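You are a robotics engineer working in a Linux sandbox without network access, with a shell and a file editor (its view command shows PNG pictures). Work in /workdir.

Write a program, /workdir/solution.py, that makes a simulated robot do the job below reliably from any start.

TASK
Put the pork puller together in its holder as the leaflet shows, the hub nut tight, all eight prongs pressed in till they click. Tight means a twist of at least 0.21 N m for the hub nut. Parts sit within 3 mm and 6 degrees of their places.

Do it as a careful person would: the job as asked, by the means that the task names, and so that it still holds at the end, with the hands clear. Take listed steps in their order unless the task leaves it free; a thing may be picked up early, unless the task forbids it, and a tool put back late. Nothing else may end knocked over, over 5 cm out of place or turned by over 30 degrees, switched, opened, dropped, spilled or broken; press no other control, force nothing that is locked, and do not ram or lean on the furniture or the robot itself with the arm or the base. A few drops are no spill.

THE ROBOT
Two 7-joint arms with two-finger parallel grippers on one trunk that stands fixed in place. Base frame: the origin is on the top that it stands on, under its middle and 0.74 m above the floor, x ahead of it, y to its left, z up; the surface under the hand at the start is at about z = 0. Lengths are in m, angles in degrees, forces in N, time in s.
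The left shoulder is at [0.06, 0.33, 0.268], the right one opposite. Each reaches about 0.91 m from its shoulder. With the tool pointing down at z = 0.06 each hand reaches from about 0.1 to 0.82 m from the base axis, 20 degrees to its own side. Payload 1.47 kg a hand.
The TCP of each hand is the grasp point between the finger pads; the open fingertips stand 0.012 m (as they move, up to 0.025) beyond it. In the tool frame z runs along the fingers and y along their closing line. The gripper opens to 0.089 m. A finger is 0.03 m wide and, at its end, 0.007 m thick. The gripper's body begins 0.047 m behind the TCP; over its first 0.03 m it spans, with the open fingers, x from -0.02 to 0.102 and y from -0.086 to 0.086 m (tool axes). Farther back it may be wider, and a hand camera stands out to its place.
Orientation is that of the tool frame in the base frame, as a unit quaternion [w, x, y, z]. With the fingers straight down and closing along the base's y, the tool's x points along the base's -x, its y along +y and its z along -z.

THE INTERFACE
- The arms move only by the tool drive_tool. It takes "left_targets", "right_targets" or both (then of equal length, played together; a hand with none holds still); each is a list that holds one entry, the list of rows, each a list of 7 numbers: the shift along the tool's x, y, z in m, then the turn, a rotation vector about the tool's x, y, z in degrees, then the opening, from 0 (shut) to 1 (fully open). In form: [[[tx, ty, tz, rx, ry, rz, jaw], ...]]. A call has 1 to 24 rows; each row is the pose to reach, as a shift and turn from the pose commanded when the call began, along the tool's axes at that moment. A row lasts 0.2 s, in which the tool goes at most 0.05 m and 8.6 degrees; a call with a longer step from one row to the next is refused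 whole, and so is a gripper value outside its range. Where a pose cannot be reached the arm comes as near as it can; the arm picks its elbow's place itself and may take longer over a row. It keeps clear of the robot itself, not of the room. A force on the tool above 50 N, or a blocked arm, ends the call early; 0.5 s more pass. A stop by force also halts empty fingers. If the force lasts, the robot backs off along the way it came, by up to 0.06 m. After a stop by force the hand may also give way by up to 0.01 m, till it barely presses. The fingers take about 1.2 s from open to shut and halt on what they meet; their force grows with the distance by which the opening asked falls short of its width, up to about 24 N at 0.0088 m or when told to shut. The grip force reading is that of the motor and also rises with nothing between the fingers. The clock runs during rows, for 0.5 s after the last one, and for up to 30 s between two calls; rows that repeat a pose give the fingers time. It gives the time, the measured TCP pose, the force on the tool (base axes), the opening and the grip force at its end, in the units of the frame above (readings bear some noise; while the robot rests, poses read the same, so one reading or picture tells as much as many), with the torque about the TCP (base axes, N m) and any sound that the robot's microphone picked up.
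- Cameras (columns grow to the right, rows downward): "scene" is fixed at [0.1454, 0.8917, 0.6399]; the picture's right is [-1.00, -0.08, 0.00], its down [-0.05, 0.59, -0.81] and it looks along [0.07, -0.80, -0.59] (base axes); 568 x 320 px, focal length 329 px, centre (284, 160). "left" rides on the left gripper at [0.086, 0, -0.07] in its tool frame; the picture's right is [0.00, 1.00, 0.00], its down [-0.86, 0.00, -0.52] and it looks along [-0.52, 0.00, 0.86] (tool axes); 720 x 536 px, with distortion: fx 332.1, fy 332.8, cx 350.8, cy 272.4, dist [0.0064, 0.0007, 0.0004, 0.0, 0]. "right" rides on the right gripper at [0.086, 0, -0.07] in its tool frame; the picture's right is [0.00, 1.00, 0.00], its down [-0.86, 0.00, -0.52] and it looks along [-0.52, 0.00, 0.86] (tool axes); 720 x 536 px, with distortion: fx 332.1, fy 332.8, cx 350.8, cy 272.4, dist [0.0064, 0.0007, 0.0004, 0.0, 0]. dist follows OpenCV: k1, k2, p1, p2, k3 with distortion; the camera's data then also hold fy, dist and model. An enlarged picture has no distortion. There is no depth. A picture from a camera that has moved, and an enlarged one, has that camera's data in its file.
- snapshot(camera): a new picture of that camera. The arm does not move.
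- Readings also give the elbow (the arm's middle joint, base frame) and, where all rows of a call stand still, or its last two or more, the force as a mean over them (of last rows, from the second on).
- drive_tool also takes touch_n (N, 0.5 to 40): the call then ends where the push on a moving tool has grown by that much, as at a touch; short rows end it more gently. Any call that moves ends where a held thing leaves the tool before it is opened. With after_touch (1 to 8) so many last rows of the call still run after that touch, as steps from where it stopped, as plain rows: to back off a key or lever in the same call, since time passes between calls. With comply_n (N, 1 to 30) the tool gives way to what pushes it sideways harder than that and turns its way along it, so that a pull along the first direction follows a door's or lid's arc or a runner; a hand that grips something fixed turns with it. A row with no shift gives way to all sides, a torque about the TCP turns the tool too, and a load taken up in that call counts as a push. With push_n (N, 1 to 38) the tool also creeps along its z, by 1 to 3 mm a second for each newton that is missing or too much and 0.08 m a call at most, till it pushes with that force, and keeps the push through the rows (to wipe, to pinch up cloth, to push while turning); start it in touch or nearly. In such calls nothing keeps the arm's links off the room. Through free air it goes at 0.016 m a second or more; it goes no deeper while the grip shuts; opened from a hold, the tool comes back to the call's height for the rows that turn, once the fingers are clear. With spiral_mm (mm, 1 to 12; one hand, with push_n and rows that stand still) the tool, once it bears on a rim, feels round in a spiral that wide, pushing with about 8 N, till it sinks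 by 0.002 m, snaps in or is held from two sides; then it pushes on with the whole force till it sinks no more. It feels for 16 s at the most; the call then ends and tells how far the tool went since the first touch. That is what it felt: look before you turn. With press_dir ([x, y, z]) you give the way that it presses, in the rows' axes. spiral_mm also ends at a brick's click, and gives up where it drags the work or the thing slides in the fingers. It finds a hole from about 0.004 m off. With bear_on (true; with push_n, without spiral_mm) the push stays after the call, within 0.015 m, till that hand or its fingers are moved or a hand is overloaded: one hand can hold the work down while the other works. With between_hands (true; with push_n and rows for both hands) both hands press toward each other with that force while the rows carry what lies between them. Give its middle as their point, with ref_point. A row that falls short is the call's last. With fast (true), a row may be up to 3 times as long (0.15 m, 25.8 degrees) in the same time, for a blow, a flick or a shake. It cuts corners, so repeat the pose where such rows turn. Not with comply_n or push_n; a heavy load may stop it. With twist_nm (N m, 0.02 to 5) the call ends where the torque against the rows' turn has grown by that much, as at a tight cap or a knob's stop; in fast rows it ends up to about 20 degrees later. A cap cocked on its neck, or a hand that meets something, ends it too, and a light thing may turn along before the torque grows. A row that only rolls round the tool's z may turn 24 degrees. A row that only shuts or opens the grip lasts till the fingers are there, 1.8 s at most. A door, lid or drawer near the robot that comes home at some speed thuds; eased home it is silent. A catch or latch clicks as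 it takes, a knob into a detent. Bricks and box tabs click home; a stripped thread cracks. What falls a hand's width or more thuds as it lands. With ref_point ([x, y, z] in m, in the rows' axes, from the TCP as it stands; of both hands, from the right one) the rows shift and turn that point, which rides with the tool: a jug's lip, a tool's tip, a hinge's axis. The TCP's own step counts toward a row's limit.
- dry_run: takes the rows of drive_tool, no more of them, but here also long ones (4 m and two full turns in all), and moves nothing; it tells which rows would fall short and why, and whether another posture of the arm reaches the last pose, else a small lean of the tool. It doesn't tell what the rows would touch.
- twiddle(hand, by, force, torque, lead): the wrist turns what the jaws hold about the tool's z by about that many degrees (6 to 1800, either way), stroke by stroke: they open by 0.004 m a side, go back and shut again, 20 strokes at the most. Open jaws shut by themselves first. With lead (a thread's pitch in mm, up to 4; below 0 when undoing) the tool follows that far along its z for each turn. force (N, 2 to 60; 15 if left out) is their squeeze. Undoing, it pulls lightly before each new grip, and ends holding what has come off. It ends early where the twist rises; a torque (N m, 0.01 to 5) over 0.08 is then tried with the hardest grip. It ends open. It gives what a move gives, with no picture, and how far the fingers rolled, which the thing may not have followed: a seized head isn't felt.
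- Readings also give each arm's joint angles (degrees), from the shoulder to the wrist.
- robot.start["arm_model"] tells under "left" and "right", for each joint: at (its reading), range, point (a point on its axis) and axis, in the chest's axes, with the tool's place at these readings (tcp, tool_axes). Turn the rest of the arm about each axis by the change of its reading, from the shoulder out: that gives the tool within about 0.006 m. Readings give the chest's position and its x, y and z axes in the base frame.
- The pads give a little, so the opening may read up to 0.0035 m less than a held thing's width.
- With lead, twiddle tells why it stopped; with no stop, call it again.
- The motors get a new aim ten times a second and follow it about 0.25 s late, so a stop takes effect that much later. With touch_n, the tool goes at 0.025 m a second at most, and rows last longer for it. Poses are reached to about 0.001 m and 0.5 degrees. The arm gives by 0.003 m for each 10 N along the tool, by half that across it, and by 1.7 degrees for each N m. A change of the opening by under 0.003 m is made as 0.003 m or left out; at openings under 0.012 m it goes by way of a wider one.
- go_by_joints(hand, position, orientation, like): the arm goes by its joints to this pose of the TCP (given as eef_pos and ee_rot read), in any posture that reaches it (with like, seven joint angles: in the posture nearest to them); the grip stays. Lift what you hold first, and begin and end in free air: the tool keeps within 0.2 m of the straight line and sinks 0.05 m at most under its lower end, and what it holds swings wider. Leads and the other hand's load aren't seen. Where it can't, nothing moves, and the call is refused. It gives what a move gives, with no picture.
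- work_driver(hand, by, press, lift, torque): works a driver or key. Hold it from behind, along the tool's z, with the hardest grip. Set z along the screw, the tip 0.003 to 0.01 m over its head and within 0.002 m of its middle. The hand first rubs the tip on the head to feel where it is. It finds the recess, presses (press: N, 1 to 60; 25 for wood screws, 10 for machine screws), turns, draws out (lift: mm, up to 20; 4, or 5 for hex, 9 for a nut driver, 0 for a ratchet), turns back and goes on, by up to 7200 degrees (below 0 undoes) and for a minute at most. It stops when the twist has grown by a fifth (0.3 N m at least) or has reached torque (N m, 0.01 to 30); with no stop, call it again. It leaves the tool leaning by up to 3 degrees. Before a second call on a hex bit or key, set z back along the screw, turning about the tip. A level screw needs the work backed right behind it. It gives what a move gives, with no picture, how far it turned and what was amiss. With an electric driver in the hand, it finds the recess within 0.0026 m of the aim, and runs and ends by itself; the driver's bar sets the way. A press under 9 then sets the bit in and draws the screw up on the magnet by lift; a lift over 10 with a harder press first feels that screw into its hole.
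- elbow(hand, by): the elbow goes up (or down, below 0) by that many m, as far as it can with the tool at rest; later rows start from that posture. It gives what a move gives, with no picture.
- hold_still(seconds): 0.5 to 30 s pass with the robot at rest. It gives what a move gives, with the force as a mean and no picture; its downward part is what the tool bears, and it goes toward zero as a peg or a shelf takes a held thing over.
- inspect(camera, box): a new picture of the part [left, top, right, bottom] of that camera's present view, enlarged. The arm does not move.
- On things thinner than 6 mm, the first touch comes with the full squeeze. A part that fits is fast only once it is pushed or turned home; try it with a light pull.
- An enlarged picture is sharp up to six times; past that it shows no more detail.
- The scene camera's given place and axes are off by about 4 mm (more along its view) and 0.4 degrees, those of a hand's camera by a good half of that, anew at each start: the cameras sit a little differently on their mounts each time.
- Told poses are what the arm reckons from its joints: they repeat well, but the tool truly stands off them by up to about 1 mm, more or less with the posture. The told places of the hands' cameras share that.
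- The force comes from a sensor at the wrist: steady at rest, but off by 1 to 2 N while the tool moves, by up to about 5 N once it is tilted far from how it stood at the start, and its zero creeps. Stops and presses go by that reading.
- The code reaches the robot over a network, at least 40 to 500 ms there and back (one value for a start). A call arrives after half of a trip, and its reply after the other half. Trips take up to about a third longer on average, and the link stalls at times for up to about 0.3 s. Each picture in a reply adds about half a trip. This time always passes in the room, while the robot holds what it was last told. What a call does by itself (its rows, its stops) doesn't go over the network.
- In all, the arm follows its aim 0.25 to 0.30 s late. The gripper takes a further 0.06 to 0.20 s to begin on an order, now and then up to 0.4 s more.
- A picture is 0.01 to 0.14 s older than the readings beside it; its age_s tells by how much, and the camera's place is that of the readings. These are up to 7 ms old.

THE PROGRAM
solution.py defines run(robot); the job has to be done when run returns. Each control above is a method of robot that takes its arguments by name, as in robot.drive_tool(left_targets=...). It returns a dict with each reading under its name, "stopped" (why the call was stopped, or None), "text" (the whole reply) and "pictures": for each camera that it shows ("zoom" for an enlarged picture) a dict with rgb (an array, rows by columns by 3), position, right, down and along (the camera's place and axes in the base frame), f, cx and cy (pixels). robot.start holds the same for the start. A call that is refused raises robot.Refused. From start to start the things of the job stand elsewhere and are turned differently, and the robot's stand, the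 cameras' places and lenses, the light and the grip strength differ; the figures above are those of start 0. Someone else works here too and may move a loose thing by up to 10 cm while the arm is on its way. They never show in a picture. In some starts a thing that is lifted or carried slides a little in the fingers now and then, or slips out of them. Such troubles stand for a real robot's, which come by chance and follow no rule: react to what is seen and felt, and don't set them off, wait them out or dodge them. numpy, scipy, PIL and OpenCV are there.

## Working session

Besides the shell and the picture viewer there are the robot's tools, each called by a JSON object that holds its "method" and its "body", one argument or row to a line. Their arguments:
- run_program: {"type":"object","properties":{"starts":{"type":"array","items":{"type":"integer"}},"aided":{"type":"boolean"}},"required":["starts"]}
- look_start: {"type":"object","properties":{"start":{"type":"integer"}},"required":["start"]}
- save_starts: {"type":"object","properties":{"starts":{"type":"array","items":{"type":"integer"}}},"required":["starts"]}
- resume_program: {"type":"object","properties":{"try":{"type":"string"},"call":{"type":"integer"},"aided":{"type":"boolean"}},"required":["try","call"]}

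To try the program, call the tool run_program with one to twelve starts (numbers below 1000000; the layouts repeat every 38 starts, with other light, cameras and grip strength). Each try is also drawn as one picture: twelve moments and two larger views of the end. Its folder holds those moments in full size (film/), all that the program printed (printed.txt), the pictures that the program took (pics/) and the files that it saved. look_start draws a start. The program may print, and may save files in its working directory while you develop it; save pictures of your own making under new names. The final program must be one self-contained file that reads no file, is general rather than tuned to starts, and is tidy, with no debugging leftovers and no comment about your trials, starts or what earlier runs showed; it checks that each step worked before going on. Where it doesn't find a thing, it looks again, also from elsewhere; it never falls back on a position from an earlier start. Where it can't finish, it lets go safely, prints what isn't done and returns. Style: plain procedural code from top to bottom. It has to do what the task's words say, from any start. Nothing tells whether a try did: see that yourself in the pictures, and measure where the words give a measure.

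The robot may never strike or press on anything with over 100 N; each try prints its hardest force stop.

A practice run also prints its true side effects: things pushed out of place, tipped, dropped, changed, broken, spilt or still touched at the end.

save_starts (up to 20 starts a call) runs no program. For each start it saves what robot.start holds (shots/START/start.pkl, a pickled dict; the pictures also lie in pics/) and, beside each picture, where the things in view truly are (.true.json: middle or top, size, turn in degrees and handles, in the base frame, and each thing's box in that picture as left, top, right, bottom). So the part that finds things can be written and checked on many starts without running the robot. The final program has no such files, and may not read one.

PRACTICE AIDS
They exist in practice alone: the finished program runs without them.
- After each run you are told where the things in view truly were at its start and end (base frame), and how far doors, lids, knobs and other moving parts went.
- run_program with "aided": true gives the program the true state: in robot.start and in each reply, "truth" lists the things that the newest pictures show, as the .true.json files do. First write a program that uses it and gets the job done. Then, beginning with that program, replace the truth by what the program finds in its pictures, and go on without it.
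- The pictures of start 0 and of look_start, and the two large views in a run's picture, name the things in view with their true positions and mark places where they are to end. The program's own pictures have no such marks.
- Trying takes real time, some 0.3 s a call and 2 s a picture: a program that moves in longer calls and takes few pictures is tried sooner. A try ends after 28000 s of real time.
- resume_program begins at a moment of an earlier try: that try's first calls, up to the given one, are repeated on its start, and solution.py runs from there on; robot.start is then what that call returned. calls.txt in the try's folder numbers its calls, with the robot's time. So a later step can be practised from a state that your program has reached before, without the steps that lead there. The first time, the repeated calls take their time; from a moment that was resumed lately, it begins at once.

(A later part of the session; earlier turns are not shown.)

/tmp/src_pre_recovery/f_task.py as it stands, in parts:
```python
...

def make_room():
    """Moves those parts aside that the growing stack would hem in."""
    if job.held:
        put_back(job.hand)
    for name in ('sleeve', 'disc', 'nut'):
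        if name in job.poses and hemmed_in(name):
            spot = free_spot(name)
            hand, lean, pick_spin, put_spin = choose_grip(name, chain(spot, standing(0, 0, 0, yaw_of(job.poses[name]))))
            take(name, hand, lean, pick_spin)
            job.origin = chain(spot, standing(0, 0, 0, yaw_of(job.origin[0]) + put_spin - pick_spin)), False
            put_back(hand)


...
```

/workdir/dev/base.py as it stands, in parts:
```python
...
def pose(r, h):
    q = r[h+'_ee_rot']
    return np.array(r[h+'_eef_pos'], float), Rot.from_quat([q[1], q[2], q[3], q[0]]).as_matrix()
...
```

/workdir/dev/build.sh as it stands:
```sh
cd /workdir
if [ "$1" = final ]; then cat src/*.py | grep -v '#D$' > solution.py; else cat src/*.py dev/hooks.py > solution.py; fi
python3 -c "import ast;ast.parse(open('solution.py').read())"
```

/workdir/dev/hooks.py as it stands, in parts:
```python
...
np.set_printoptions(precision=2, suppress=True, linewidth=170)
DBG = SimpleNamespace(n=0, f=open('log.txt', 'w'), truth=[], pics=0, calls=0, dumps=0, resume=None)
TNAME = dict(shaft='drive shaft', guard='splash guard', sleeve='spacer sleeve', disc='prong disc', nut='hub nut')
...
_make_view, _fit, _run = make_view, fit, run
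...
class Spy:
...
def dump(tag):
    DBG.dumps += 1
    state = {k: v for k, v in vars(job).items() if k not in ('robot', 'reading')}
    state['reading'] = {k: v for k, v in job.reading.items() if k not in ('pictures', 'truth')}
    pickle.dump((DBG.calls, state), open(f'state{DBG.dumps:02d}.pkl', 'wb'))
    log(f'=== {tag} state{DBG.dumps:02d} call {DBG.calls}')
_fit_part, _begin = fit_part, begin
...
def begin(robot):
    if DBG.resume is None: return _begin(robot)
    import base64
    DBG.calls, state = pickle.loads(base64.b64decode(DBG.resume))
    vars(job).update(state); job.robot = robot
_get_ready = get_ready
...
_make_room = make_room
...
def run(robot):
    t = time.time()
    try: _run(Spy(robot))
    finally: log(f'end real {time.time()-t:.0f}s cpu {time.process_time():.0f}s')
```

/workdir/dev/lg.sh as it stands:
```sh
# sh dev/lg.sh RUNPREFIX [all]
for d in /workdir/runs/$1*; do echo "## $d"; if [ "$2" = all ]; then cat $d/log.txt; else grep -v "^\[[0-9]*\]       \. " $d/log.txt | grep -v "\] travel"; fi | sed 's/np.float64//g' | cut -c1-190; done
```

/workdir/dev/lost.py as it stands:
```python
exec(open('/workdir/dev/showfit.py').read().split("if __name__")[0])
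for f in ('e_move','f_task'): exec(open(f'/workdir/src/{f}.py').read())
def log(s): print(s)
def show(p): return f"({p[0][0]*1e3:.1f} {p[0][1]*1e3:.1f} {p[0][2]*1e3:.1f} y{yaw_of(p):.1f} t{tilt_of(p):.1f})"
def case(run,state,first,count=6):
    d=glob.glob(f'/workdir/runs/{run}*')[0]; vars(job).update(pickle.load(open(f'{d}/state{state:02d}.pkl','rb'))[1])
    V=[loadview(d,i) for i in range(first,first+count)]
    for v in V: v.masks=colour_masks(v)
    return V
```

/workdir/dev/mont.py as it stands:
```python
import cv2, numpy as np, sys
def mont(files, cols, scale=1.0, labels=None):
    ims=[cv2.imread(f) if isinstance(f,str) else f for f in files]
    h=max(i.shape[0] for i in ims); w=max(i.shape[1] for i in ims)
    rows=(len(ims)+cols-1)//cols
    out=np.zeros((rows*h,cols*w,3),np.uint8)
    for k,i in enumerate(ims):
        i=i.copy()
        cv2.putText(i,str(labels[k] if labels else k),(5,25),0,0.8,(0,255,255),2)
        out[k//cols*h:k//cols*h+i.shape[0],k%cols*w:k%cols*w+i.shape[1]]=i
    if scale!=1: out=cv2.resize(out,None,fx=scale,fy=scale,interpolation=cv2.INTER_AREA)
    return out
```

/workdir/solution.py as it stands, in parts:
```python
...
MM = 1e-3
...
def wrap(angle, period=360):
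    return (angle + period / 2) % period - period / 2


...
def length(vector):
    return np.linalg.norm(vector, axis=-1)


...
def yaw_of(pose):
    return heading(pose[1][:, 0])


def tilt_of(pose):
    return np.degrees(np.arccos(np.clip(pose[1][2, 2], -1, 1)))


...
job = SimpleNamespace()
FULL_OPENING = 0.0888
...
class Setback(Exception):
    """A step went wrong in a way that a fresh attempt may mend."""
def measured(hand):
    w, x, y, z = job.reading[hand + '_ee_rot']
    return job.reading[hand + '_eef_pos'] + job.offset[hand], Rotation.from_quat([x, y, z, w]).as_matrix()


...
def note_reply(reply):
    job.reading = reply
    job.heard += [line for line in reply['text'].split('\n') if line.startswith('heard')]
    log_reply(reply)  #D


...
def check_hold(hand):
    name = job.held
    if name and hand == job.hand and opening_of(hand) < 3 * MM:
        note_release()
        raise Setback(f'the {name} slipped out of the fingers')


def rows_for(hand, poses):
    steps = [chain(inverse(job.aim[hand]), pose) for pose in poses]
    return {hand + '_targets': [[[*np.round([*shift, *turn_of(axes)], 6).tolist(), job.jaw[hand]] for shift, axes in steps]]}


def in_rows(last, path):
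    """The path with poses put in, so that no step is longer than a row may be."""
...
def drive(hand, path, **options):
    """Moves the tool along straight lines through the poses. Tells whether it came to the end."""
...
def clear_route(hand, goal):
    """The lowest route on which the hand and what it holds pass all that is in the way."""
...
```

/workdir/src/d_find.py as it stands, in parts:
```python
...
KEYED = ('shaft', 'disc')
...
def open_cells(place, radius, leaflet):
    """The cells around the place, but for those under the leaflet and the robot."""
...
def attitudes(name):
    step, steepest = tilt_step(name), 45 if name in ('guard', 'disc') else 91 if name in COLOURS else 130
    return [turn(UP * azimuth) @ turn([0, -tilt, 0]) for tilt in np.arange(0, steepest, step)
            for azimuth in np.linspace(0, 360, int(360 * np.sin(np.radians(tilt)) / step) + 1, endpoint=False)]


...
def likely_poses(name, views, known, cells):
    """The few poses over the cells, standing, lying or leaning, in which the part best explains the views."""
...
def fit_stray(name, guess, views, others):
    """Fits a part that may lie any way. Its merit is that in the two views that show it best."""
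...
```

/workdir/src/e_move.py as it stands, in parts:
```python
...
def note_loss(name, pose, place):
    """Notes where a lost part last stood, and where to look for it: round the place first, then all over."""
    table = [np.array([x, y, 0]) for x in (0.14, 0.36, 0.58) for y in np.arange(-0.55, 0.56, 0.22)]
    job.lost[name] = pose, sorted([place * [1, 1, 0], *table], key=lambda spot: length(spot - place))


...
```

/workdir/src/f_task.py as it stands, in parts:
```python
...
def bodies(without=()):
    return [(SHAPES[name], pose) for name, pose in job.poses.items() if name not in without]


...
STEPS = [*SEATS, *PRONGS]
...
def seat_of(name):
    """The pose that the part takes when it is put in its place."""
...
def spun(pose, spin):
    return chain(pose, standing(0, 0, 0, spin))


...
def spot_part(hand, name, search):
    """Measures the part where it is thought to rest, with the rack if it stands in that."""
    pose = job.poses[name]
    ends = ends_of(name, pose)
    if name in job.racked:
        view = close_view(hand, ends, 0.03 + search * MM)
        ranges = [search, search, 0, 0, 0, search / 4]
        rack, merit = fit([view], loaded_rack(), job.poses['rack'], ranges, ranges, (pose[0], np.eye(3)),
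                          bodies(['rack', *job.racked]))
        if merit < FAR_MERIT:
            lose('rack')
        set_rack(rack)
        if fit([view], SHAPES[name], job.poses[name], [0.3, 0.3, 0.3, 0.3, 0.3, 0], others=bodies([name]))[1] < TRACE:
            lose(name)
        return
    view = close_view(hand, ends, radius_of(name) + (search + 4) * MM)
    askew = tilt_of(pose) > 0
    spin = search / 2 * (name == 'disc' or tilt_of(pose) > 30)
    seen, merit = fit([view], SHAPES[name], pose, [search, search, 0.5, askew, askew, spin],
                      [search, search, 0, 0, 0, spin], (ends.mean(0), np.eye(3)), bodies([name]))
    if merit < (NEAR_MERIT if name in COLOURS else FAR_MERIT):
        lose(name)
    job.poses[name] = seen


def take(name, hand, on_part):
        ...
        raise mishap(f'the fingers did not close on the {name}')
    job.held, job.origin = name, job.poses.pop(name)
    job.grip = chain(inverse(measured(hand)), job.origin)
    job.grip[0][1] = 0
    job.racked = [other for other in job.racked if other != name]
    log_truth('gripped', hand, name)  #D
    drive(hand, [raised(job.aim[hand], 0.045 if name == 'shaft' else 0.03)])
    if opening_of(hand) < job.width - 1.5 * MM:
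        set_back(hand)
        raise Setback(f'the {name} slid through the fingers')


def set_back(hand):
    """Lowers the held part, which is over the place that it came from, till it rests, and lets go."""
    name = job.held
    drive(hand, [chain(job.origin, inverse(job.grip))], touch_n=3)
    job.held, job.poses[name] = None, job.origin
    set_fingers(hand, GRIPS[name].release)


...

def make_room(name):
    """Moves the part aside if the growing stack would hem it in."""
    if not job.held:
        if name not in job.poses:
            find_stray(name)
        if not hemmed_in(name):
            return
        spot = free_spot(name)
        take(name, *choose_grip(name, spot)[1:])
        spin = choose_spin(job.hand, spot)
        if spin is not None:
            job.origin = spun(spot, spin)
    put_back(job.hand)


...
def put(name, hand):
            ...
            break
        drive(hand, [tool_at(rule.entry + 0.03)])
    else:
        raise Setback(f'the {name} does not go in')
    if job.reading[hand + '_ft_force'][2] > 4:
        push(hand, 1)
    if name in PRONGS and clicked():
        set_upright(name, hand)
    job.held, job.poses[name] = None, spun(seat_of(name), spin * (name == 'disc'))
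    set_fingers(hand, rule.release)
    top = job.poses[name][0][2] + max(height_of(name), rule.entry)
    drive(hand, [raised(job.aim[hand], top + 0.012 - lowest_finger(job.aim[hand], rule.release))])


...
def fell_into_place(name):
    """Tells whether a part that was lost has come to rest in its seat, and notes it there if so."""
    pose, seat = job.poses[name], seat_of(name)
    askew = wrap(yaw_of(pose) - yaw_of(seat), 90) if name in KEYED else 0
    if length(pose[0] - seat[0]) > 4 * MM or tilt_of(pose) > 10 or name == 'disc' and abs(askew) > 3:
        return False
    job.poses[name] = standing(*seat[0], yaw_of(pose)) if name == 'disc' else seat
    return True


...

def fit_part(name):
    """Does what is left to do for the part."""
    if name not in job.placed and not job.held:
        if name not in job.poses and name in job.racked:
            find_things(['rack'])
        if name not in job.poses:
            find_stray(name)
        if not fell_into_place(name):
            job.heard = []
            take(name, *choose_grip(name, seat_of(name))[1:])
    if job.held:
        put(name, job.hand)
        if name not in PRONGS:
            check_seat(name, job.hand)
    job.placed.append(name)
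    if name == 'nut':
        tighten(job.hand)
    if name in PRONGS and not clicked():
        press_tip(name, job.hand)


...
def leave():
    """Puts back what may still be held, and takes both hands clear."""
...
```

```bash
cd /workdir; python3 - <<'E'
p='src/f_task.py'; s=open(p).read()
s=s.replace("job.held, job.poses[name] = None, spun(seat_of(name), spin * (name == 'disc'))","job.held, job.poses[name] = None, seat_of(name)")
s=s.replace('''    askew = wrap(yaw_of(pose) - yaw_of(seat), 90) if name in KEYED else 0
    if length(pose[0] - seat[0]) > 4 * MM or tilt_of(pose) > 10 or name == 'disc' and abs(askew) > 3:
        return False
''','''    off, askew = pose[0] - seat[0], name == 'disc' and abs(wrap(yaw_of(pose) - yaw_of(seat), 90)) > 3
    if length(off[:2]) > 4 * MM or off[2] > 5 * MM or tilt_of(pose) > 10 or askew:
        return False
''')
s=s.replace('''        set_back(hand)
        raise Setback(f'the {name} slid through the fingers')''','''        set_back(hand)
        note_loss(name, job.poses.pop(name), job.origin[0])
        raise Setback(f'the {name} slid through the fingers')''')
s=s.replace("askew = tilt_of(pose) > 0\n","askew = tilt_of(pose) > 0.1\n")
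open(p,'w').write(s)
p='dev/hooks.py'; s=open(p).read()
s=s.replace("resume=None)","resume=None, drop=[], last=None, seed=0, searches=0, span=(0.05, 1))")
s=s.replace('''def fit_part(name):
    dump(name); _fit_part(name)
''','''class Enough(Exception): pass
def fit_part(name):
    if DBG.last and STEPS.index(name) > STEPS.index(DBG.last): raise Enough
    dump(name); _fit_part(name)
def log_search(name, views, place):
    DBG.searches += 1
    pickle.dump(dict(name=name, views=[v.index for v in views], place=place, poses=job.poses, last=job.lost[name][0], seat=seat_of(name), truth=DBG.truth), open(f'search{DBG.searches:02d}.pkl', 'wb'))
    log(f'search{DBG.searches:02d} {name} round {place/MM} views {[v.index for v in views]} truth ' + str([(np.array(t['centre'])/MM, t['tilt']) for t in DBG.truth if t['name'] == TNAME.get(name, name[:-2])]))
_travel = travel
def travel(hand, goal):
    if job.held in DBG.drop:
        DBG.drop.remove(job.held)
        rng = np.random.default_rng(DBG.seed + int(abs(job.robot.start['left_eef_pos'][0]) * 1e4))
        path = in_rows(job.aim[hand], clear_route(hand, goal))
        k = int(rng.uniform(*DBG.span) * len(path))
        if k > 18: drive(hand, path[:k - 18]); path, k = path[k - 18:], 18
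        rows = rows_for(hand, in_rows(job.aim[hand], path)[:k + 3])
        for row in rows[hand + '_targets'][0][k:]: row[6] = (job.width + 0.012) / FULL_OPENING
        note_reply(job.robot.drive_tool(**rows)); job.aim[hand] = measured(hand)
        log(f'DROP {job.held} at row {k} of {len(path)} {show(measured(hand))}')
        drive_rows = rows_for(hand, [job.aim[hand]]); note_reply(job.robot.drive_tool(**drive_rows))
        check_hold(hand)
    _travel(hand, goal)
''')
s=s.replace("    vars(job).update(state); job.robot = robot","    job.way, job.lost = (), {}\n    vars(job).update(state); job.robot = robot\n    job.mishaps = [m for m in job.mishaps if len(m) == 3]")
s=s.replace('''def make_room():
    if DBG.resume is None: _make_room()''','''def make_room(name):
    if DBG.resume is None: _make_room(name)''')
s=s.replace("    try: _run(Spy(robot))\n","    try: _run(Spy(robot))\n    except Enough: leave()\n")
open(p,'w').write(s)
E
sh dev/build.sh; cat >> solution.py <<'E'
DBG.drop=['shaft']; DBG.last='shaft'
E
python3 -m pyflakes solution.py 2>/dev/null | head; cat > /tmp/t1.py <<'E'
exec(open('/workdir/dev/lost.py').read())
for run,state,first,name,place in (('030_start109',3,21,'shaft',(0.26,-0.1,0)),('027_start36',9,58,'short prong 3',(0.27,-0.2,0)),('030_start81',4,29,'sleeve',(0.35,-0.05,0))):
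    V=case(run,state,first); t=time.time()
    V=sorted(V,key=lambda v:length(v.pose[0]-place))[:3]
    job.poses.pop(name,None)
    cells=open_cells(np.array(place),0.16,job.poses['leaflet']); print(run,len(cells),len(attitudes(name)))
    P=likely_poses(name,V,job.poses,cells); print(time.time()-t)
    for p in P: fit_stray(name,p,V,bodies())
    print(time.time()-t)
E
python3 /tmp/t1.py
```

```text
030_start109 5019 1104
   lead 0.49 (269.9 -97.8 11.9 y-86.4 t22.5) axis [-0.02  0.38  0.92]
   lead 0.45 (273.6 -97.9 11.3 y-75.8 t16.9) axis [-0.07  0.28  0.96]
   lead 0.45 (262.8 -103.6 12.5 y-104.5 t28.1) axis [0.12 0.46 0.88]
   lead 0.43 (264.6 -81.9 10.7 y138.5 t11.3) axis [ 0.15 -0.13  0.98]
   lead 0.42 (268.0 -111.3 13.1 y-90.0 t33.8) axis [0.   0.56 0.83]
   lead 0.40 (269.8 -83.1 10.7 y-83.1 t11.2) axis [-0.02  0.19  0.98]
   lead 0.40 (272.6 -92.5 10.7 y-55.4 t11.3) axis [-0.11  0.16  0.98]
   lead 0.39 (265.1 -80.7 10.1 y154.3 t5.6) axis [ 0.09 -0.04  1.  ]
37.707027196884155
   stray (272.6 -89.8 15.9 y-90.5 t20.9) mid [265.66 -62.81  88.77] axis [-0.09  0.35  0.93] q [0.3  0.26 0.4 ]
   stray (268.8 -80.3 13.1 y-89.1 t10.9) mid [266.25 -65.78  89.73] axis [-0.03  0.19  0.98] q [0.44 0.5  0.5 ]
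   stray (261.8 -91.5 17.0 y-131.5 t22.0) mid [268.73 -63.15  89.32] axis [0.09 0.36 0.93] q [0.16 0.41 0.26]
   stray (275.8 -78.3 3.8 y143.1 t7.9) mid [279.99 -88.1   81.05] axis [ 0.05 -0.13  0.99] q [0.09 0.08 0.21]
   stray (273.0 -101.6 18.8 y-60.7 t32.4) mid [263.94 -60.81  84.62] axis [-0.12  0.52  0.84] q [0.19 0.17 0.29]
   stray (268.9 -79.8 13.1 y-87.2 t10.6) mid [266.3  -65.68  89.8 ] axis [-0.03  0.18  0.98] q [0.46 0.49 0.53]
   stray (275.2 -71.8 13.5 y-60.0 t8.2) mid [264.45 -68.87  90.7 ] axis [-0.14  0.04  0.99] q [0.26 0.33 0.35]
   stray (257.9 -67.2 4.7 y139.0 t11.1) mid [268.46 -77.82  81.22] axis [ 0.14 -0.14  0.98] q [0.07 0.17 0.19]
53.27690124511719
027_start36 5016 152
   lead 0.50 (115.2 -269.6 2.8 y148.2 t45.0) axis [ 0.6  -0.37  0.71]
   lead 0.50 (114.0 -272.0 2.0 y180.0 t30.0) axis [ 0.5  -0.    0.87]
   lead 0.49 (372.0 -323.0 4.2 y-90.0 t75.0) axis [0.   0.97 0.26]
   lead 0.48 (107.2 -253.6 2.8 y148.2 t45.0) axis [ 0.6  -0.37  0.71]
   lead 0.48 (373.8 -311.9 6.0 y-86.4 t90.0) axis [-0.06  1.    0.  ]
   lead 0.48 (366.8 -264.5 6.0 y100.8 t90.0) axis [ 0.19 -0.98  0.  ]
   lead 0.47 (373.8 -271.8 30.1 y-94.3 t120.0) axis [-0.06 -0.86 -0.5 ]
   lead 0.47 (125.0 -292.1 2.0 y-120.0 t30.0) axis [0.25 0.43 0.87]
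5.700263738632202
   stray (115.6 -271.7 7.1 y148.3 t42.5) mid [ 132.01 -281.1    27.7 ] axis [ 0.59 -0.34  0.74] q [0.2  0.12 0.15]
   stray (105.7 -272.2 2.0 y179.9 t35.8) mid [ 122.08 -271.56   24.71] axis [0.58 0.02 0.81] q [0.18 0.05 0.12]
   stray (369.4 -317.0 3.9 y-90.0 t75.1) mid [ 371.65 -290.06   11.12] axis [0.08 0.96 0.26] q [0.07 0.24 0.2 ]
   stray (104.1 -252.4 -2.8 y148.0 t36.8) mid [ 117.55 -262.36   19.59] axis [ 0.48 -0.36  0.8 ] q [0.1  0.1  0.16]
   stray (369.7 -313.0 5.8 y89.6 t90.9) mid [ 371.93 -285.09    5.37] axis [ 0.08  1.   -0.02] q [0.06 0.19 0.17]
   stray (373.1 -262.5 5.8 y-85.9 t91.2) mid [ 371.77 -290.45    5.2 ] axis [-0.05 -1.   -0.02] q [0.09 0.21 0.17]
   stray (374.8 -273.3 27.3 y-94.1 t116.8) mid [ 371.52 -298.04   14.68] axis [-0.12 -0.89 -0.45] q [0.07 0.16 0.1 ]
   stray (125.1 -295.2 2.8 y-120.1 t33.2) mid [ 131.74 -281.39   26.2 ] axis [0.24 0.49 0.84] q [0.17 0.08 0.04]
6.851567029953003
030_start81 4817 52
   lead 0.63 (357.7 -225.9 12.0 y-84.7 t90.0) axis [-0.09  1.    0.  ]
   lead 0.61 (354.3 -191.5 11.1 y96.0 t67.5) axis [ 0.1  -0.92  0.38]
   lead 0.60 (356.0 -220.7 8.5 y-90.0 t45.0) axis [0.   0.71 0.71]
   lead 0.56 (372.0 -191.9 12.0 y63.5 t90.0) axis [-0.45 -0.9   0.  ]
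   lead 0.55 (357.2 -222.4 12.0 y-127.1 t90.0) axis [0.6 0.8 0. ]
   lead 0.46 (353.1 -219.8 11.1 y-72.0 t67.5) axis [-0.29  0.88  0.38]
   lead 0.45 (356.0 -208.0 0.0 y0.0 t0.0) axis [0. 0. 1.]
   lead 0.45 (351.7 -222.4 11.1 y-120.0 t67.5) axis [0.46 0.8  0.38]
3.3878540992736816
   stray (357.3 -234.1 13.5 y92.7 t91.5) mid [ 357.26 -216.14   13.  ] axis [-0.    1.   -0.03] q [0.04 0.17 0.14]
   stray (347.3 -196.0 16.1 y93.2 t76.5) mid [ 351.8  -212.87   20.28] axis [ 0.25 -0.94  0.23] q [0.08 0.12 0.17]
   stray (357.9 -221.6 8.4 y-89.7 t34.9) mid [ 356.87 -211.31   23.21] axis [-0.05  0.57  0.82] q [0.05 0.11 0.05]
   stray (363.2 -197.3 8.1 y72.3 t87.5) mid [ 360.38 -215.09    8.86] axis [-0.16 -0.99  0.04] q [0.07 0.13 0.11]
   stray (358.1 -219.9 12.1 y-128.2 t87.4) mid [ 369.5  -206.03   12.91] axis [0.63 0.77 0.05] q [0.16 0.03 0.06]
   stray (351.7 -213.2 16.7 y-72.0 t64.0) mid [ 346.71 -197.8    24.61] axis [-0.28  0.86  0.44] q [0.11 0.11 0.02]
   stray (354.8 -212.9 -1.6 y-0.2 t7.3) mid [ 355.56 -210.7    16.22] axis [0.04 0.12 0.99] q [0.03 0.17 0.04]
   stray (356.8 -232.0 10.2 y-114.8 t52.6) mid [ 357.28 -217.67   21.09] axis [0.03 0.79 0.61] q [0.02 0.22 0.1 ]
4.441112756729126
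```

```bash
cd /workdir; sh dev/lg.sh 030_start81 | grep -E "find" ; sh dev/lg.sh 027_start36 | grep -E "find" | head; python3 - <<'E'
import sys; sys.path.insert(0,'dev')
from mont import *
cv2.imwrite('dev/m0.png',mont([f'runs/027_start36/view{i:03d}.png' for i in range(61,64)]+[f'runs/030_start81/view{i:03d}.png' for i in range(32,35)],3,0.85))
E
```

```text
[27] find leaflet (414.3 -346.7 0.0 y-89.8 t33.0) q0.71 (773.8 152.0 0.0 y-89.9 t33.0) q0.66
[27] find holder (269.5 -248.7 0.0 y-0.1 t0.0) q0.74 (269.6 -248.6 0.0 y179.9 t0.0) q0.55
[27] find rack (195.6 -492.8 0.0 y-96.4 t0.0) q0.43 (193.9 -509.9 0.0 y83.7 t0.0) q0.15
[27] find guard (166.8 -42.8 0.0 y0.0 t0.0) q0.51
[27] find disc (592.2 43.8 0.0 y7.8 t0.0) q0.53 (592.0 41.4 0.0 y9.2 t0.0) q0.46
[27] find sleeve (375.8 -292.9 0.0 y0.0 t0.0) q0.52 (375.8 -293.0 0.0 y0.0 t0.0) q0.51
[27] find nut (333.5 -5.5 0.0 y0.0 t0.0) q0.72 (333.6 -5.6 0.0 y0.0 t0.0) q0.70
[222] find sleeve (356.9 -232.3 0.0 y0.0 t0.0) q0.66 (356.9 -232.2 0.0 y0.0 t0.0) q0.66
[28] find leaflet (486.1 -256.1 0.0 y-88.8 t33.0) q0.83 (484.1 -166.2 0.0 y-88.7 t33.0) q0.63
[28] find holder (269.8 -251.9 0.0 y0.0 t0.0) q0.80 (269.2 -251.9 0.0 y179.9 t0.0) q0.58
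[28] find rack (192.5 -524.5 0.0 y-77.8 t0.0) q0.43 (191.9 -524.0 0.0 y102.4 t0.0) q0.15
[28] find guard (160.2 -65.7 0.0 y0.0 t0.0) q0.60
[28] find disc (357.7 177.2 0.0 y61.7 t0.0) q0.54 (354.1 173.3 0.0 y46.7 t0.0) q0.32
[28] find sleeve (354.7 -64.7 0.0 y0.0 t0.0) q0.74 (354.7 -64.6 0.0 y0.0 t0.0) q0.74
[28] find nut (442.8 -44.9 0.0 y0.0 t0.0) q0.76 (438.0 -46.0 0.0 y0.0 t0.0) q0.76
```

View /workdir/dev/m0.png

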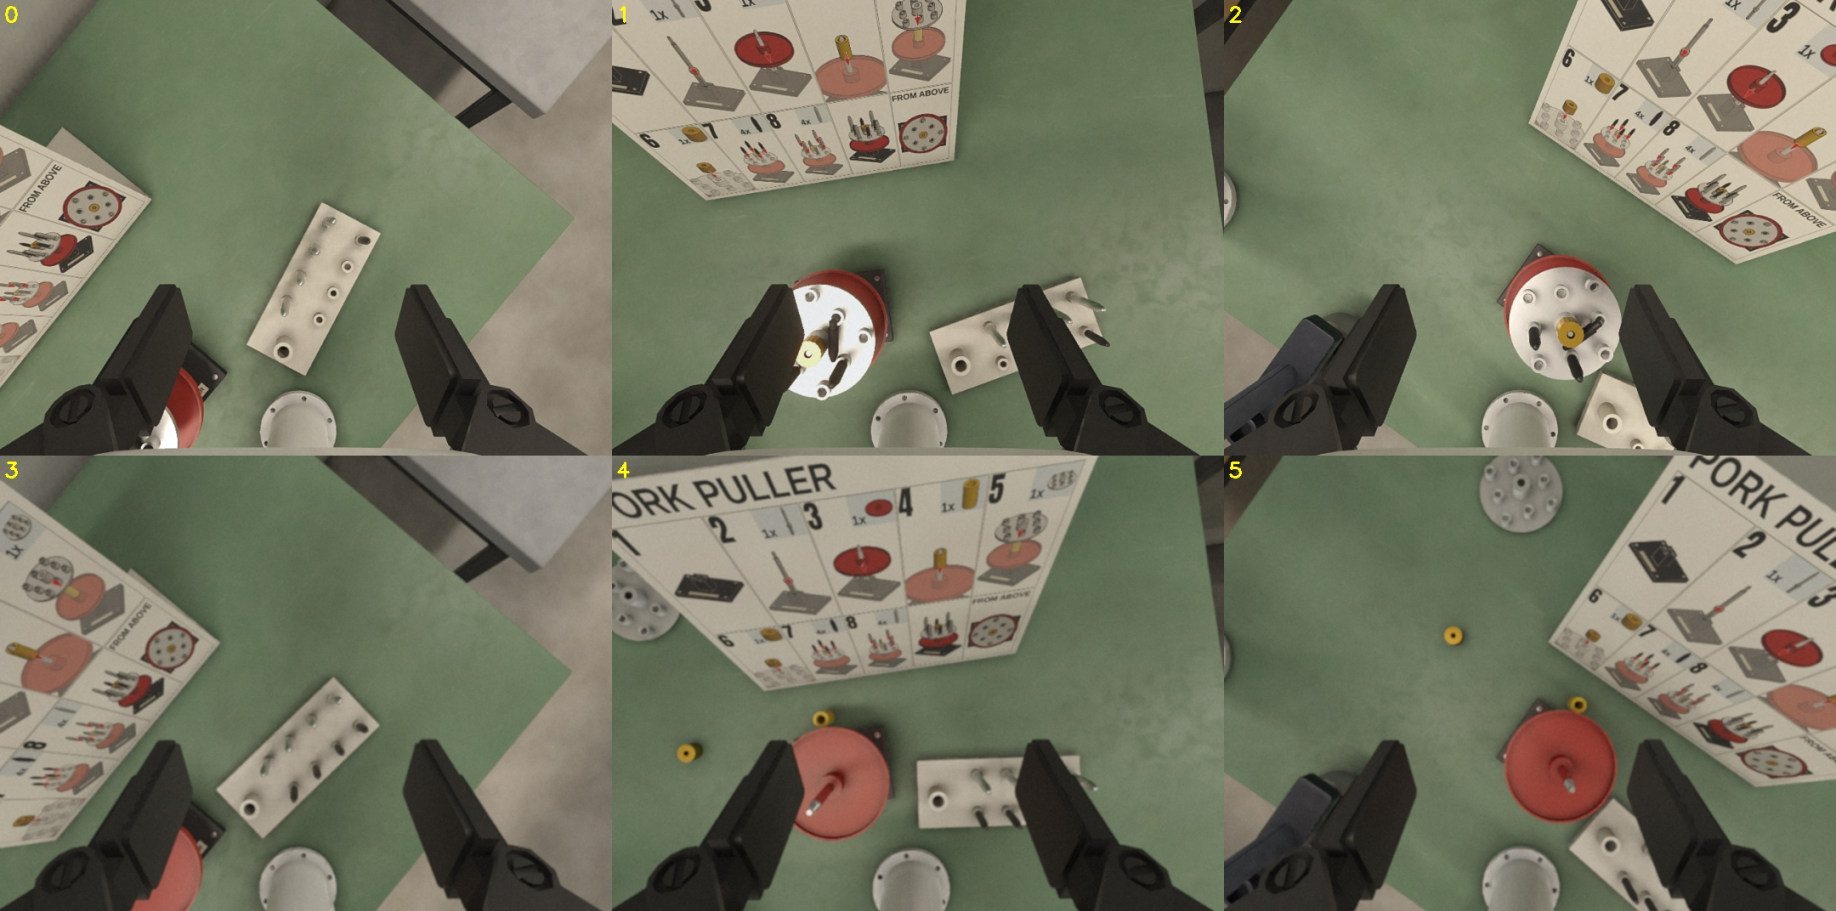

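{"method": "run_program", "body": {
  "starts": [38,39,40,42,43,45,48,50],
  "aided": true
}}

```text
start 38: the program ran to its end; ended at 206 s after 123 calls; force stops 0; side effects: none; picture: runs/031_start38/film.png
truly, at the start (base frame, m): drive shaft middle [0.304, -0.128, 0.092], turned -105.0 degrees; splash guard middle [0.316, 0.209, 0.011], turned 164.0 degrees; spacer sleeve middle [0.346, 0.391, 0.018], turned 82.0 degrees; prong disc middle [0.205, 0.409, 0.012], turned -109.0 degrees; hub nut middle [0.444, 0.169, 0.009], turned -92.0 degrees; long prong middle [0.304, -0.245, 0.054], turned -105.0 degrees; long prong middle [0.292, -0.291, 0.054], turned -105.0 degrees; long prong middle [0.28, -0.338, 0.054], turned -105.0 degrees; short prong middle [0.258, -0.183, 0.043], turned -105.0 degrees; short prong middle [0.246, -0.23, 0.043], turned -105.0 degrees; short prong middle [0.234, -0.276, 0.043], turned -105.0 degrees; short prong middle [0.222, -0.323, 0.043], turned -105.0 degrees; leaflet middle [0.614, 0.026, 0.133], turned -99.0 degrees; drying rack middle [0.278, -0.227, 0.022], turned -105.0 degrees
truly, at the end (base frame, m): drive shaft middle [0.27, 0.05, 0.094], turned -92.0 degrees; splash guard middle [0.316, 0.209, 0.011], turned 164.0 degrees; spacer sleeve middle [0.346, 0.391, 0.018], turned 82.0 degrees; prong disc middle [0.205, 0.409, 0.012], turned -109.0 degrees; hub nut middle [0.444, 0.169, 0.009], turned -92.0 degrees; long prong middle [0.316, -0.199, 0.054], turned -105.0 degrees; long prong middle [0.304, -0.245, 0.054], turned -105.0 degrees; long prong middle [0.292, -0.291, 0.054], turned -105.0 degrees; long prong middle [0.28, -0.338, 0.054], turned -105.0 degrees; short prong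 middle [0.258, -0.183, 0.043], turned -105.0 degrees; short prong middle [0.246, -0.23, 0.043], turned -105.0 degrees; short prong middle [0.234, -0.276, 0.043], turned -105.0 degrees; short prong middle [0.222, -0.323, 0.043], turned -105.0 degrees
Setback: the shaft slipped out of the fingers

start 39: the program ran to its end; ended at 197 s after 122 calls; force stops 0; side effects: none; picture: runs/031_start39/film.png
truly, at the start (base frame, m): drive shaft middle [0.14, -0.003, 0.092], turned -78.0 degrees; splash guard middle [0.294, 0.345, 0.011], turned 153.0 degrees; spacer sleeve middle [0.417, 0.599, 0.018], turned 15.0 degrees; prong disc middle [0.214, 0.612, 0.012], turned -180.0 degrees; hub nut middle [0.441, 0.419, 0.009], turned 54.0 degrees; long prong middle [0.183, -0.061, 0.054], turned -78.0 degrees; long prong middle [0.202, -0.155, 0.054], turned -78.0 degrees; long prong middle [0.211, -0.202, 0.054], turned -78.0 degrees; short prong middle [0.124, -0.073, 0.043], turned -78.0 degrees; leaflet middle [0.592, 0.164, 0.133], turned -89.0 degrees
truly, at the end (base frame, m): drive shaft middle [0.27, 0.15, 0.094], turned -177.0 degrees; splash guard middle [0.294, 0.345, 0.011], turned 153.0 degrees; spacer sleeve middle [0.417, 0.599, 0.018], turned 15.0 degrees; prong disc middle [0.214, 0.612, 0.012], turned -180.0 degrees; hub nut middle [0.441, 0.419, 0.009], turned 54.0 degrees; long prong middle [0.183, -0.061, 0.054], turned -78.0 degrees; long prong middle [0.192, -0.108, 0.054], turned -78.0 degrees; long prong middle [0.202, -0.155, 0.054], turned -78.0 degrees; long prong middle [0.211, -0.202, 0.054], turned -78.0 degrees; short prong middle [0.124, -0.073, 0.043], turned -78.0 degrees; short prong middle [0.133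, -0.12, 0.043], turned -78.0 degrees; short prong middle [0.143, -0.167, 0.043], turned -78.0 degrees; short prong middle [0.153, -0.214, 0.043], turned -78.0 degrees
Setback: the shaft slipped out of the fingers

start 40: the program ran to its end; ended at 370 s after 158 calls; force stops 0; side effects: none; picture: runs/031_start40/film.png
truly, at the start (base frame, m): drive shaft middle [0.217, -0.396, 0.092], turned -78.0 degrees; splash guard middle [0.167, -0.068, 0.011], turned 120.0 degrees; spacer sleeve middle [0.348, 0.066, 0.018], turned -152.0 degrees; prong disc middle [0.156, 0.149, 0.012], turned -90.0 degrees; hub nut middle [0.409, -0.111, 0.009], turned 111.0 degrees; long prong middle [0.259, -0.454, 0.054], turned -78.0 degrees; long prong middle [0.269, -0.501, 0.054], turned -78.0 degrees; long prong middle [0.279, -0.548, 0.054], turned -78.0 degrees; long prong middle [0.288, -0.595, 0.054], turned -78.0 degrees; short prong middle [0.201, -0.466, 0.043], turned -78.0 degrees; short prong middle [0.21, -0.513, 0.043], turned -78.0 degrees; short prong middle [0.22, -0.56, 0.043], turned -78.0 degrees; short prong middle [0.23, -0.607, 0.043], turned -78.0 degrees; leaflet middle [0.542, -0.382, 0.133], turned -110.0 degrees
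truly, at the end (base frame, m): drive shaft middle [0.27, -0.25, 0.094], turned 0.0 degrees; splash guard middle [0.167, -0.068, 0.011], turned 120.0 degrees; spacer sleeve middle [0.348, 0.066, 0.018], turned -152.0 degrees; prong disc middle [0.156, 0.149, 0.012], turned -90.0 degrees; hub nut middle [0.409, -0.111, 0.009], turned 111.0 degrees; long prong middle [0.259, -0.454, 0.054], turned -78.0 degrees; long prong middle [0.269, -0.501, 0.054], turned -78.0 degrees; long prong middle [0.279, -0.548, 0.054], turned -78.0 degrees; long prong middle [0.288, -0.595, 0.054], turned -78.0 degrees; short prong middle [0.2, -0.466, 0.043], turned -78.0 degrees; short prong middle [0.21, -0.513, 0.043], turned -78.0 degrees; short prong middle [0.22, -0.56, 0.043], turned -78.0 degrees; short prong middle [0.23, -0.607, 0.043], turned -78.0 degrees; peg board middle [0.325, 0.775, 0.015], turned -90.0 degrees; drying rack middle [0.237, -0.497, 0.022], turned -78.0 degrees; leaflet middle [0.542, -0.382, 0.133], turned -110.0 degrees
Setback: the shaft slipped out of the fingers
Setback: the shaft is not where it was

start 42: the program ran to its end; ended at 423 s after 190 calls; force stops 0; side effects: none; picture: runs/031_start42/film.png
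truly, at the start (base frame, m): drive shaft middle [0.2, -0.414, 0.092], turned -100.0 degrees; splash guard middle [0.181, -0.07, 0.011], turned 22.0 degrees; spacer sleeve middle [0.252, 0.149, 0.018], turned -76.0 degrees; prong disc middle [0.393, 0.156, 0.012], turned -33.0 degrees; hub nut middle [0.426, -0.162, 0.009], turned -122.0 degrees; long prong middle [0.219, -0.483, 0.054], turned -100.0 degrees; long prong middle [0.21, -0.53, 0.054], turned -100.0 degrees; long prong middle [0.202, -0.577, 0.054], turned -100.0 degrees; long prong middle [0.194, -0.625, 0.054], turned -100.0 degrees; short prong middle [0.159, -0.473, 0.043], turned -100.0 degrees; short prong middle [0.151, -0.52, 0.043], turned -100.0 degrees; short prong middle [0.143, -0.567, 0.043], turned -100.0 degrees; short prong middle [0.135, -0.614, 0.043], turned -100.0 degrees; leaflet middle [0.606, -0.236, 0.133], turned -97.0 degrees; drying rack middle [0.183, -0.515, 0.022], turned -100.0 degrees
truly, at the end (base frame, m): drive shaft middle [0.27, -0.25, 0.094], turned -91.0 degrees; splash guard middle [0.18, -0.069, 0.011], turned 23.0 degrees; spacer sleeve middle [0.252, 0.149, 0.018], turned -76.0 degrees; prong disc middle [0.393, 0.156, 0.012], turned -33.0 degrees; hub nut middle [0.426, -0.162, 0.009], turned -122.0 degrees; long prong middle [0.218, -0.483, 0.054], turned -100.0 degrees; long prong middle [0.21, -0.53, 0.054], turned -100.0 degrees; long prong middle [0.202, -0.577, 0.054], turned -100.0 degrees; long prong middle [0.194, -0.625, 0.054], turned -100.0 degrees; short prong middle [0.159, -0.472, 0.043], turned -100.0 degrees; short prong middle [0.151, -0.52, 0.043], turned -100.0 degrees; short prong middle [0.143, -0.567, 0.043], turned -100.0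 degrees; short prong middle [0.135, -0.614, 0.043], turned -100.0 degrees; peg board middle [0.325, 0.775, 0.015], turned -90.0 degrees; drying rack middle [0.182, -0.515, 0.022], turned -100.0 degrees
Setback: the shaft slipped out of the fingers
Setback: the shaft is not where it was
Setback: the shaft is not where it was

start 43: the program ran to its end; ended at 197 s after 117 calls; force stops 0; side effects: none; picture: runs/031_start43/film.png
truly, at the start (base frame, m): drive shaft middle [0.208, -0.393, 0.092], turned -96.0 degrees; splash guard middle [0.166, -0.044, 0.011], turned -77.0 degrees; spacer sleeve middle [0.378, -0.294, 0.018], turned 169.0 degrees; prong disc middle [0.594, 0.042, 0.012], turned 98.0 degrees; hub nut middle [0.334, -0.006, 0.009], turned 40.0 degrees; long prong middle [0.231, -0.461, 0.054], turned -96.0 degrees; long prong middle [0.225, -0.509, 0.054], turned -96.0 degrees; long prong middle [0.22, -0.557, 0.054], turned -96.0 degrees; long prong middle [0.214, -0.604, 0.054], turned -96.0 degrees; short prong middle [0.171, -0.454, 0.043], turned -96.0 degrees; short prong middle [0.166, -0.502, 0.043], turned -96.0 degrees; short prong middle [0.16, -0.55, 0.043], turned -96.0 degrees; short prong middle [0.155, -0.597, 0.043], turned -96.0 degrees; leaflet middle [0.512, -0.347, 0.133], turned -90.0 degrees; drying rack middle [0.197, -0.495, 0.022], turned -96.0 degrees
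truly, at the end (base frame, m): drive shaft middle [0.177, -0.23, 0.011], turned 155.0 degrees; splash guard middle [0.166, -0.044, 0.011], turned -77.0 degrees; spacer sleeve middle [0.44, -0.041, 0.018], turned 124.0 degrees; prong disc middle [0.594, 0.042, 0.012], turned 98.0 degrees; hub nut middle [0.334, -0.006, 0.009], turned 40.0 degrees; long prong middle [0.231, -0.461, 0.054], turned -96.0 degrees; long prong middle [0.225, -0.509, 0.054], turned -96.0 degrees; long prong middle [0.22, -0.557, 0.054], turned -96.0 degrees; long prong middle [0.214, -0.604, 0.054], turned -96.0 degrees; short prong middle [0.171, -0.454, 0.043], turned -96.0 degrees; short prong middle [0.166, -0.502, 0.043], turned -96.0 degrees; short prong middle [0.16, -0.55, 0.043], turned -96.0 degrees; short prong middle [0.155, -0.597, 0.043], turned -96.0 degrees; peg board middle [0.325, 0.775, 0.015], turned -90.0 degrees; drying rack middle [0.197, -0.495, 0.022], turned -96.0 degrees; leaflet middle [0.512, -0.347, 0.133], turned -90.0 degrees
Setback: the shaft slipped out of the fingers
Setback: no way to reach the shaft
Setback: no way to reach the shaft
Setback: no way to reach the shaft
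Setback: no way to reach the shaft
Setback: no way to reach the shaft
Setback: no way to reach the shaft
Setback: no way to reach the shaft
Not done: shaft, guard, sleeve, disc, nut, short prong 1, short prong 2, short prong 3, short prong 4, long prong 1, long prong 2, long prong 3, long prong 4

start 45: the program ran to its end; ended at 205 s after 127 calls; force stops 0; side effects: none; picture: runs/031_start45/film.png
truly, at the start (base frame, m): drive shaft middle [0.296, -0.12, 0.092], turned -80.0 degrees; splash guard middle [0.058, 0.163, 0.011], turned -25.0 degrees; spacer sleeve middle [0.318, 0.263, 0.018], turned -55.0 degrees; prong disc middle [0.28, 0.432, 0.012], turned 13.0 degrees; hub nut middle [0.343, 0.142, 0.009], turned 80.0 degrees; long prong middle [0.337, -0.178, 0.054], turned -80.0 degrees; long prong middle [0.345, -0.225, 0.054], turned -80.0 degrees; long prong middle [0.354, -0.273, 0.054], turned -80.0 degrees; long prong middle [0.363, -0.32, 0.054], turned -80.0 degrees; short prong middle [0.278, -0.189, 0.043], turned -80.0 degrees; short prong middle [0.286, -0.236, 0.043], turned -80.0 degrees; short prong middle [0.295, -0.283, 0.043], turned -80.0 degrees; short prong middle [0.304, -0.331, 0.043], turned -80.0 degrees; leaflet middle [0.575, 0.04, 0.133], turned -91.0 degrees; drying rack middle [0.314, -0.22, 0.022], turned -80.0 degrees
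truly, at the end (base frame, m): drive shaft middle [0.22, 0.0, 0.094], turned -92.0 degrees; splash guard middle [0.058, 0.163, 0.011], turned -25.0 degrees; spacer sleeve middle [0.318, 0.263, 0.018], turned -55.0 degrees; prong disc middle [0.28, 0.432, 0.012], turned 13.0 degrees; hub nut middle [0.343, 0.142, 0.009], turned 80.0 degrees; long prong middle [0.336, -0.178, 0.054], turned -80.0 degrees; long prong middle [0.345, -0.226, 0.054], turned -79.0 degrees; long prong middle [0.354, -0.273, 0.054], turned -79.0 degrees; long prong middle [0.363, -0.32, 0.054], turned -79.0 degrees; short prong middle [0.277, -0.189, 0.043], turned -79.0 degrees; short prong middle [0.286, -0.236, 0.043], turned -79.0 degrees; short prong middle [0.295, -0.284, 0.043], turned -79.0 degrees; short prong middle [0.304, -0.331, 0.043], turned -79.0 degrees
Setback: the shaft slid through the fingers

start 48: the program ran to its end; ended at 182 s after 119 calls; force stops 0; side effects: none; picture: runs/031_start48/film.png
truly, at the start (base frame, m): drive shaft middle [0.242, -0.203, 0.092], turned -94.0 degrees; splash guard middle [0.214, 0.153, 0.011], turned -94.0 degrees; spacer sleeve middle [0.345, 0.165, 0.018], turned -41.0 degrees; prong disc middle [0.221, 0.373, 0.012], turned -110.0 degrees; hub nut middle [0.543, 0.35, 0.009], turned 146.0 degrees; long prong middle [0.267, -0.27, 0.054], turned -94.0 degrees; long prong middle [0.264, -0.318, 0.054], turned -94.0 degrees; long prong middle [0.26, -0.366, 0.054], turned -94.0 degrees; long prong middle [0.256, -0.414, 0.054], turned -94.0 degrees; short prong middle [0.207, -0.265, 0.043], turned -94.0 degrees; short prong middle [0.204, -0.313, 0.043], turned -94.0 degrees; short prong middle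 [0.2, -0.361, 0.043], turned -94.0 degrees; short prong middle [0.196, -0.409, 0.043], turned -94.0 degrees; leaflet middle [0.537, -0.174, 0.133], turned -105.0 degrees; drying rack middle [0.234, -0.305, 0.022], turned -94.0 degrees
truly, at the end (base frame, m): drive shaft middle [0.27, -0.05, 0.094], turned -91.0 degrees; splash guard middle [0.214, 0.153, 0.011], turned -94.0 degrees; spacer sleeve middle [0.345, 0.165, 0.018], turned -41.0 degrees; prong disc middle [0.221, 0.373, 0.012], turned -110.0 degrees; hub nut middle [0.543, 0.35, 0.009], turned 146.0 degrees; long prong middle [0.267, -0.27, 0.054], turned -94.0 degrees; long prong middle [0.264, -0.318, 0.054], turned -94.0 degrees; long prong middle [0.26, -0.366, 0.054], turned -94.0 degrees; long prong middle [0.256, -0.414, 0.054], turned -94.0 degrees; short prong middle [0.207, -0.265, 0.043], turned -94.0 degrees; short prong middle [0.204, -0.313, 0.043], turned -94.0 degrees; short prong middle [0.2, -0.361, 0.043], turned -94.0 degrees; short prong middle [0.196, -0.409, 0.043], turned -94.0 degrees
Setback: the shaft slipped out of the fingers

start 50: the program ran to its end; ended at 904 s after 227 calls; force stops 0; side effects: none; picture: runs/031_start50/film.png
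truly, at the start (base frame, m): drive shaft middle [0.287, -0.329, 0.092], turned -115.0 degrees; splash guard middle [0.258, 0.039, 0.011], turned -102.0 degrees; prong disc middle [0.227, 0.271, 0.012], turned -87.0 degrees; hub nut middle [0.387, 0.109, 0.009], turned -52.0 degrees; long prong middle [0.286, -0.4, 0.054], turned -115.0 degrees; long prong middle [0.265, -0.443, 0.054], turned -115.0 degrees; long prong middle [0.245, -0.487, 0.054], turned -115.0 degrees; long prong middle [0.224, -0.53, 0.054], turned -115.0 degrees; short prong middle [0.232, -0.374, 0.043], turned -115.0 degrees; short prong middle [0.211, -0.418, 0.043], turned -115.0 degrees; short prong middle [0.191, -0.461, 0.043], turned -115.0 degrees; short prong middle [0.17, -0.504, 0.043], turned -115.0 degrees; leaflet middle [0.57, -0.032, 0.133], turned -105.0 degrees
truly, at the end (base frame, m): drive shaft middle [-0.008, -0.061, 0.01], turned 57.0 degrees; splash guard middle [0.258, 0.039, 0.011], turned -102.0 degrees; spacer sleeve middle [0.074, 0.07, 0.018], turned 177.0 degrees; prong disc middle [0.227, 0.271, 0.012], turned -87.0 degrees; hub nut middle [0.387, 0.109, 0.009], turned -52.0 degrees; long prong middle [0.286, -0.4, 0.054], turned -115.0 degrees; long prong middle [0.265, -0.443, 0.054], turned -115.0 degrees; long prong middle [0.245, -0.487, 0.054], turned -115.0 degrees; long prong middle [0.224, -0.53, 0.054], turned -115.0 degrees; short prong middle [0.232, -0.374, 0.043], turned -115.0 degrees; short prong middle [0.211, -0.418, 0.043], turned -115.0 degrees; short prong middle [0.191, -0.461, 0.043], turned -115.0 degrees; short prong middle [0.17, -0.504, 0.043], turned -115.0 degrees; drying rack middle [0.243, -0.421, 0.022], turned -115.0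 degrees; peg board middle [0.325, 0.875, 0.015], turned -90.0 degrees
Setback: the shaft slipped out of the fingers
Setback: the shaft is nowhere to be seen
Setback: the shaft is nowhere to be seen
Setback: the shaft is nowhere to be seen
Setback: the shaft is nowhere to be seen
Setback: the shaft is nowhere to be seen
Setback: the shaft is nowhere to be seen
Setback: the shaft is nowhere to be seen
Not done: shaft, guard, sleeve, disc, nut, short prong 1, short prong 2, short prong 3, short prong 4, long prong 1, long prong 2, long prong 3, long prong 4
```

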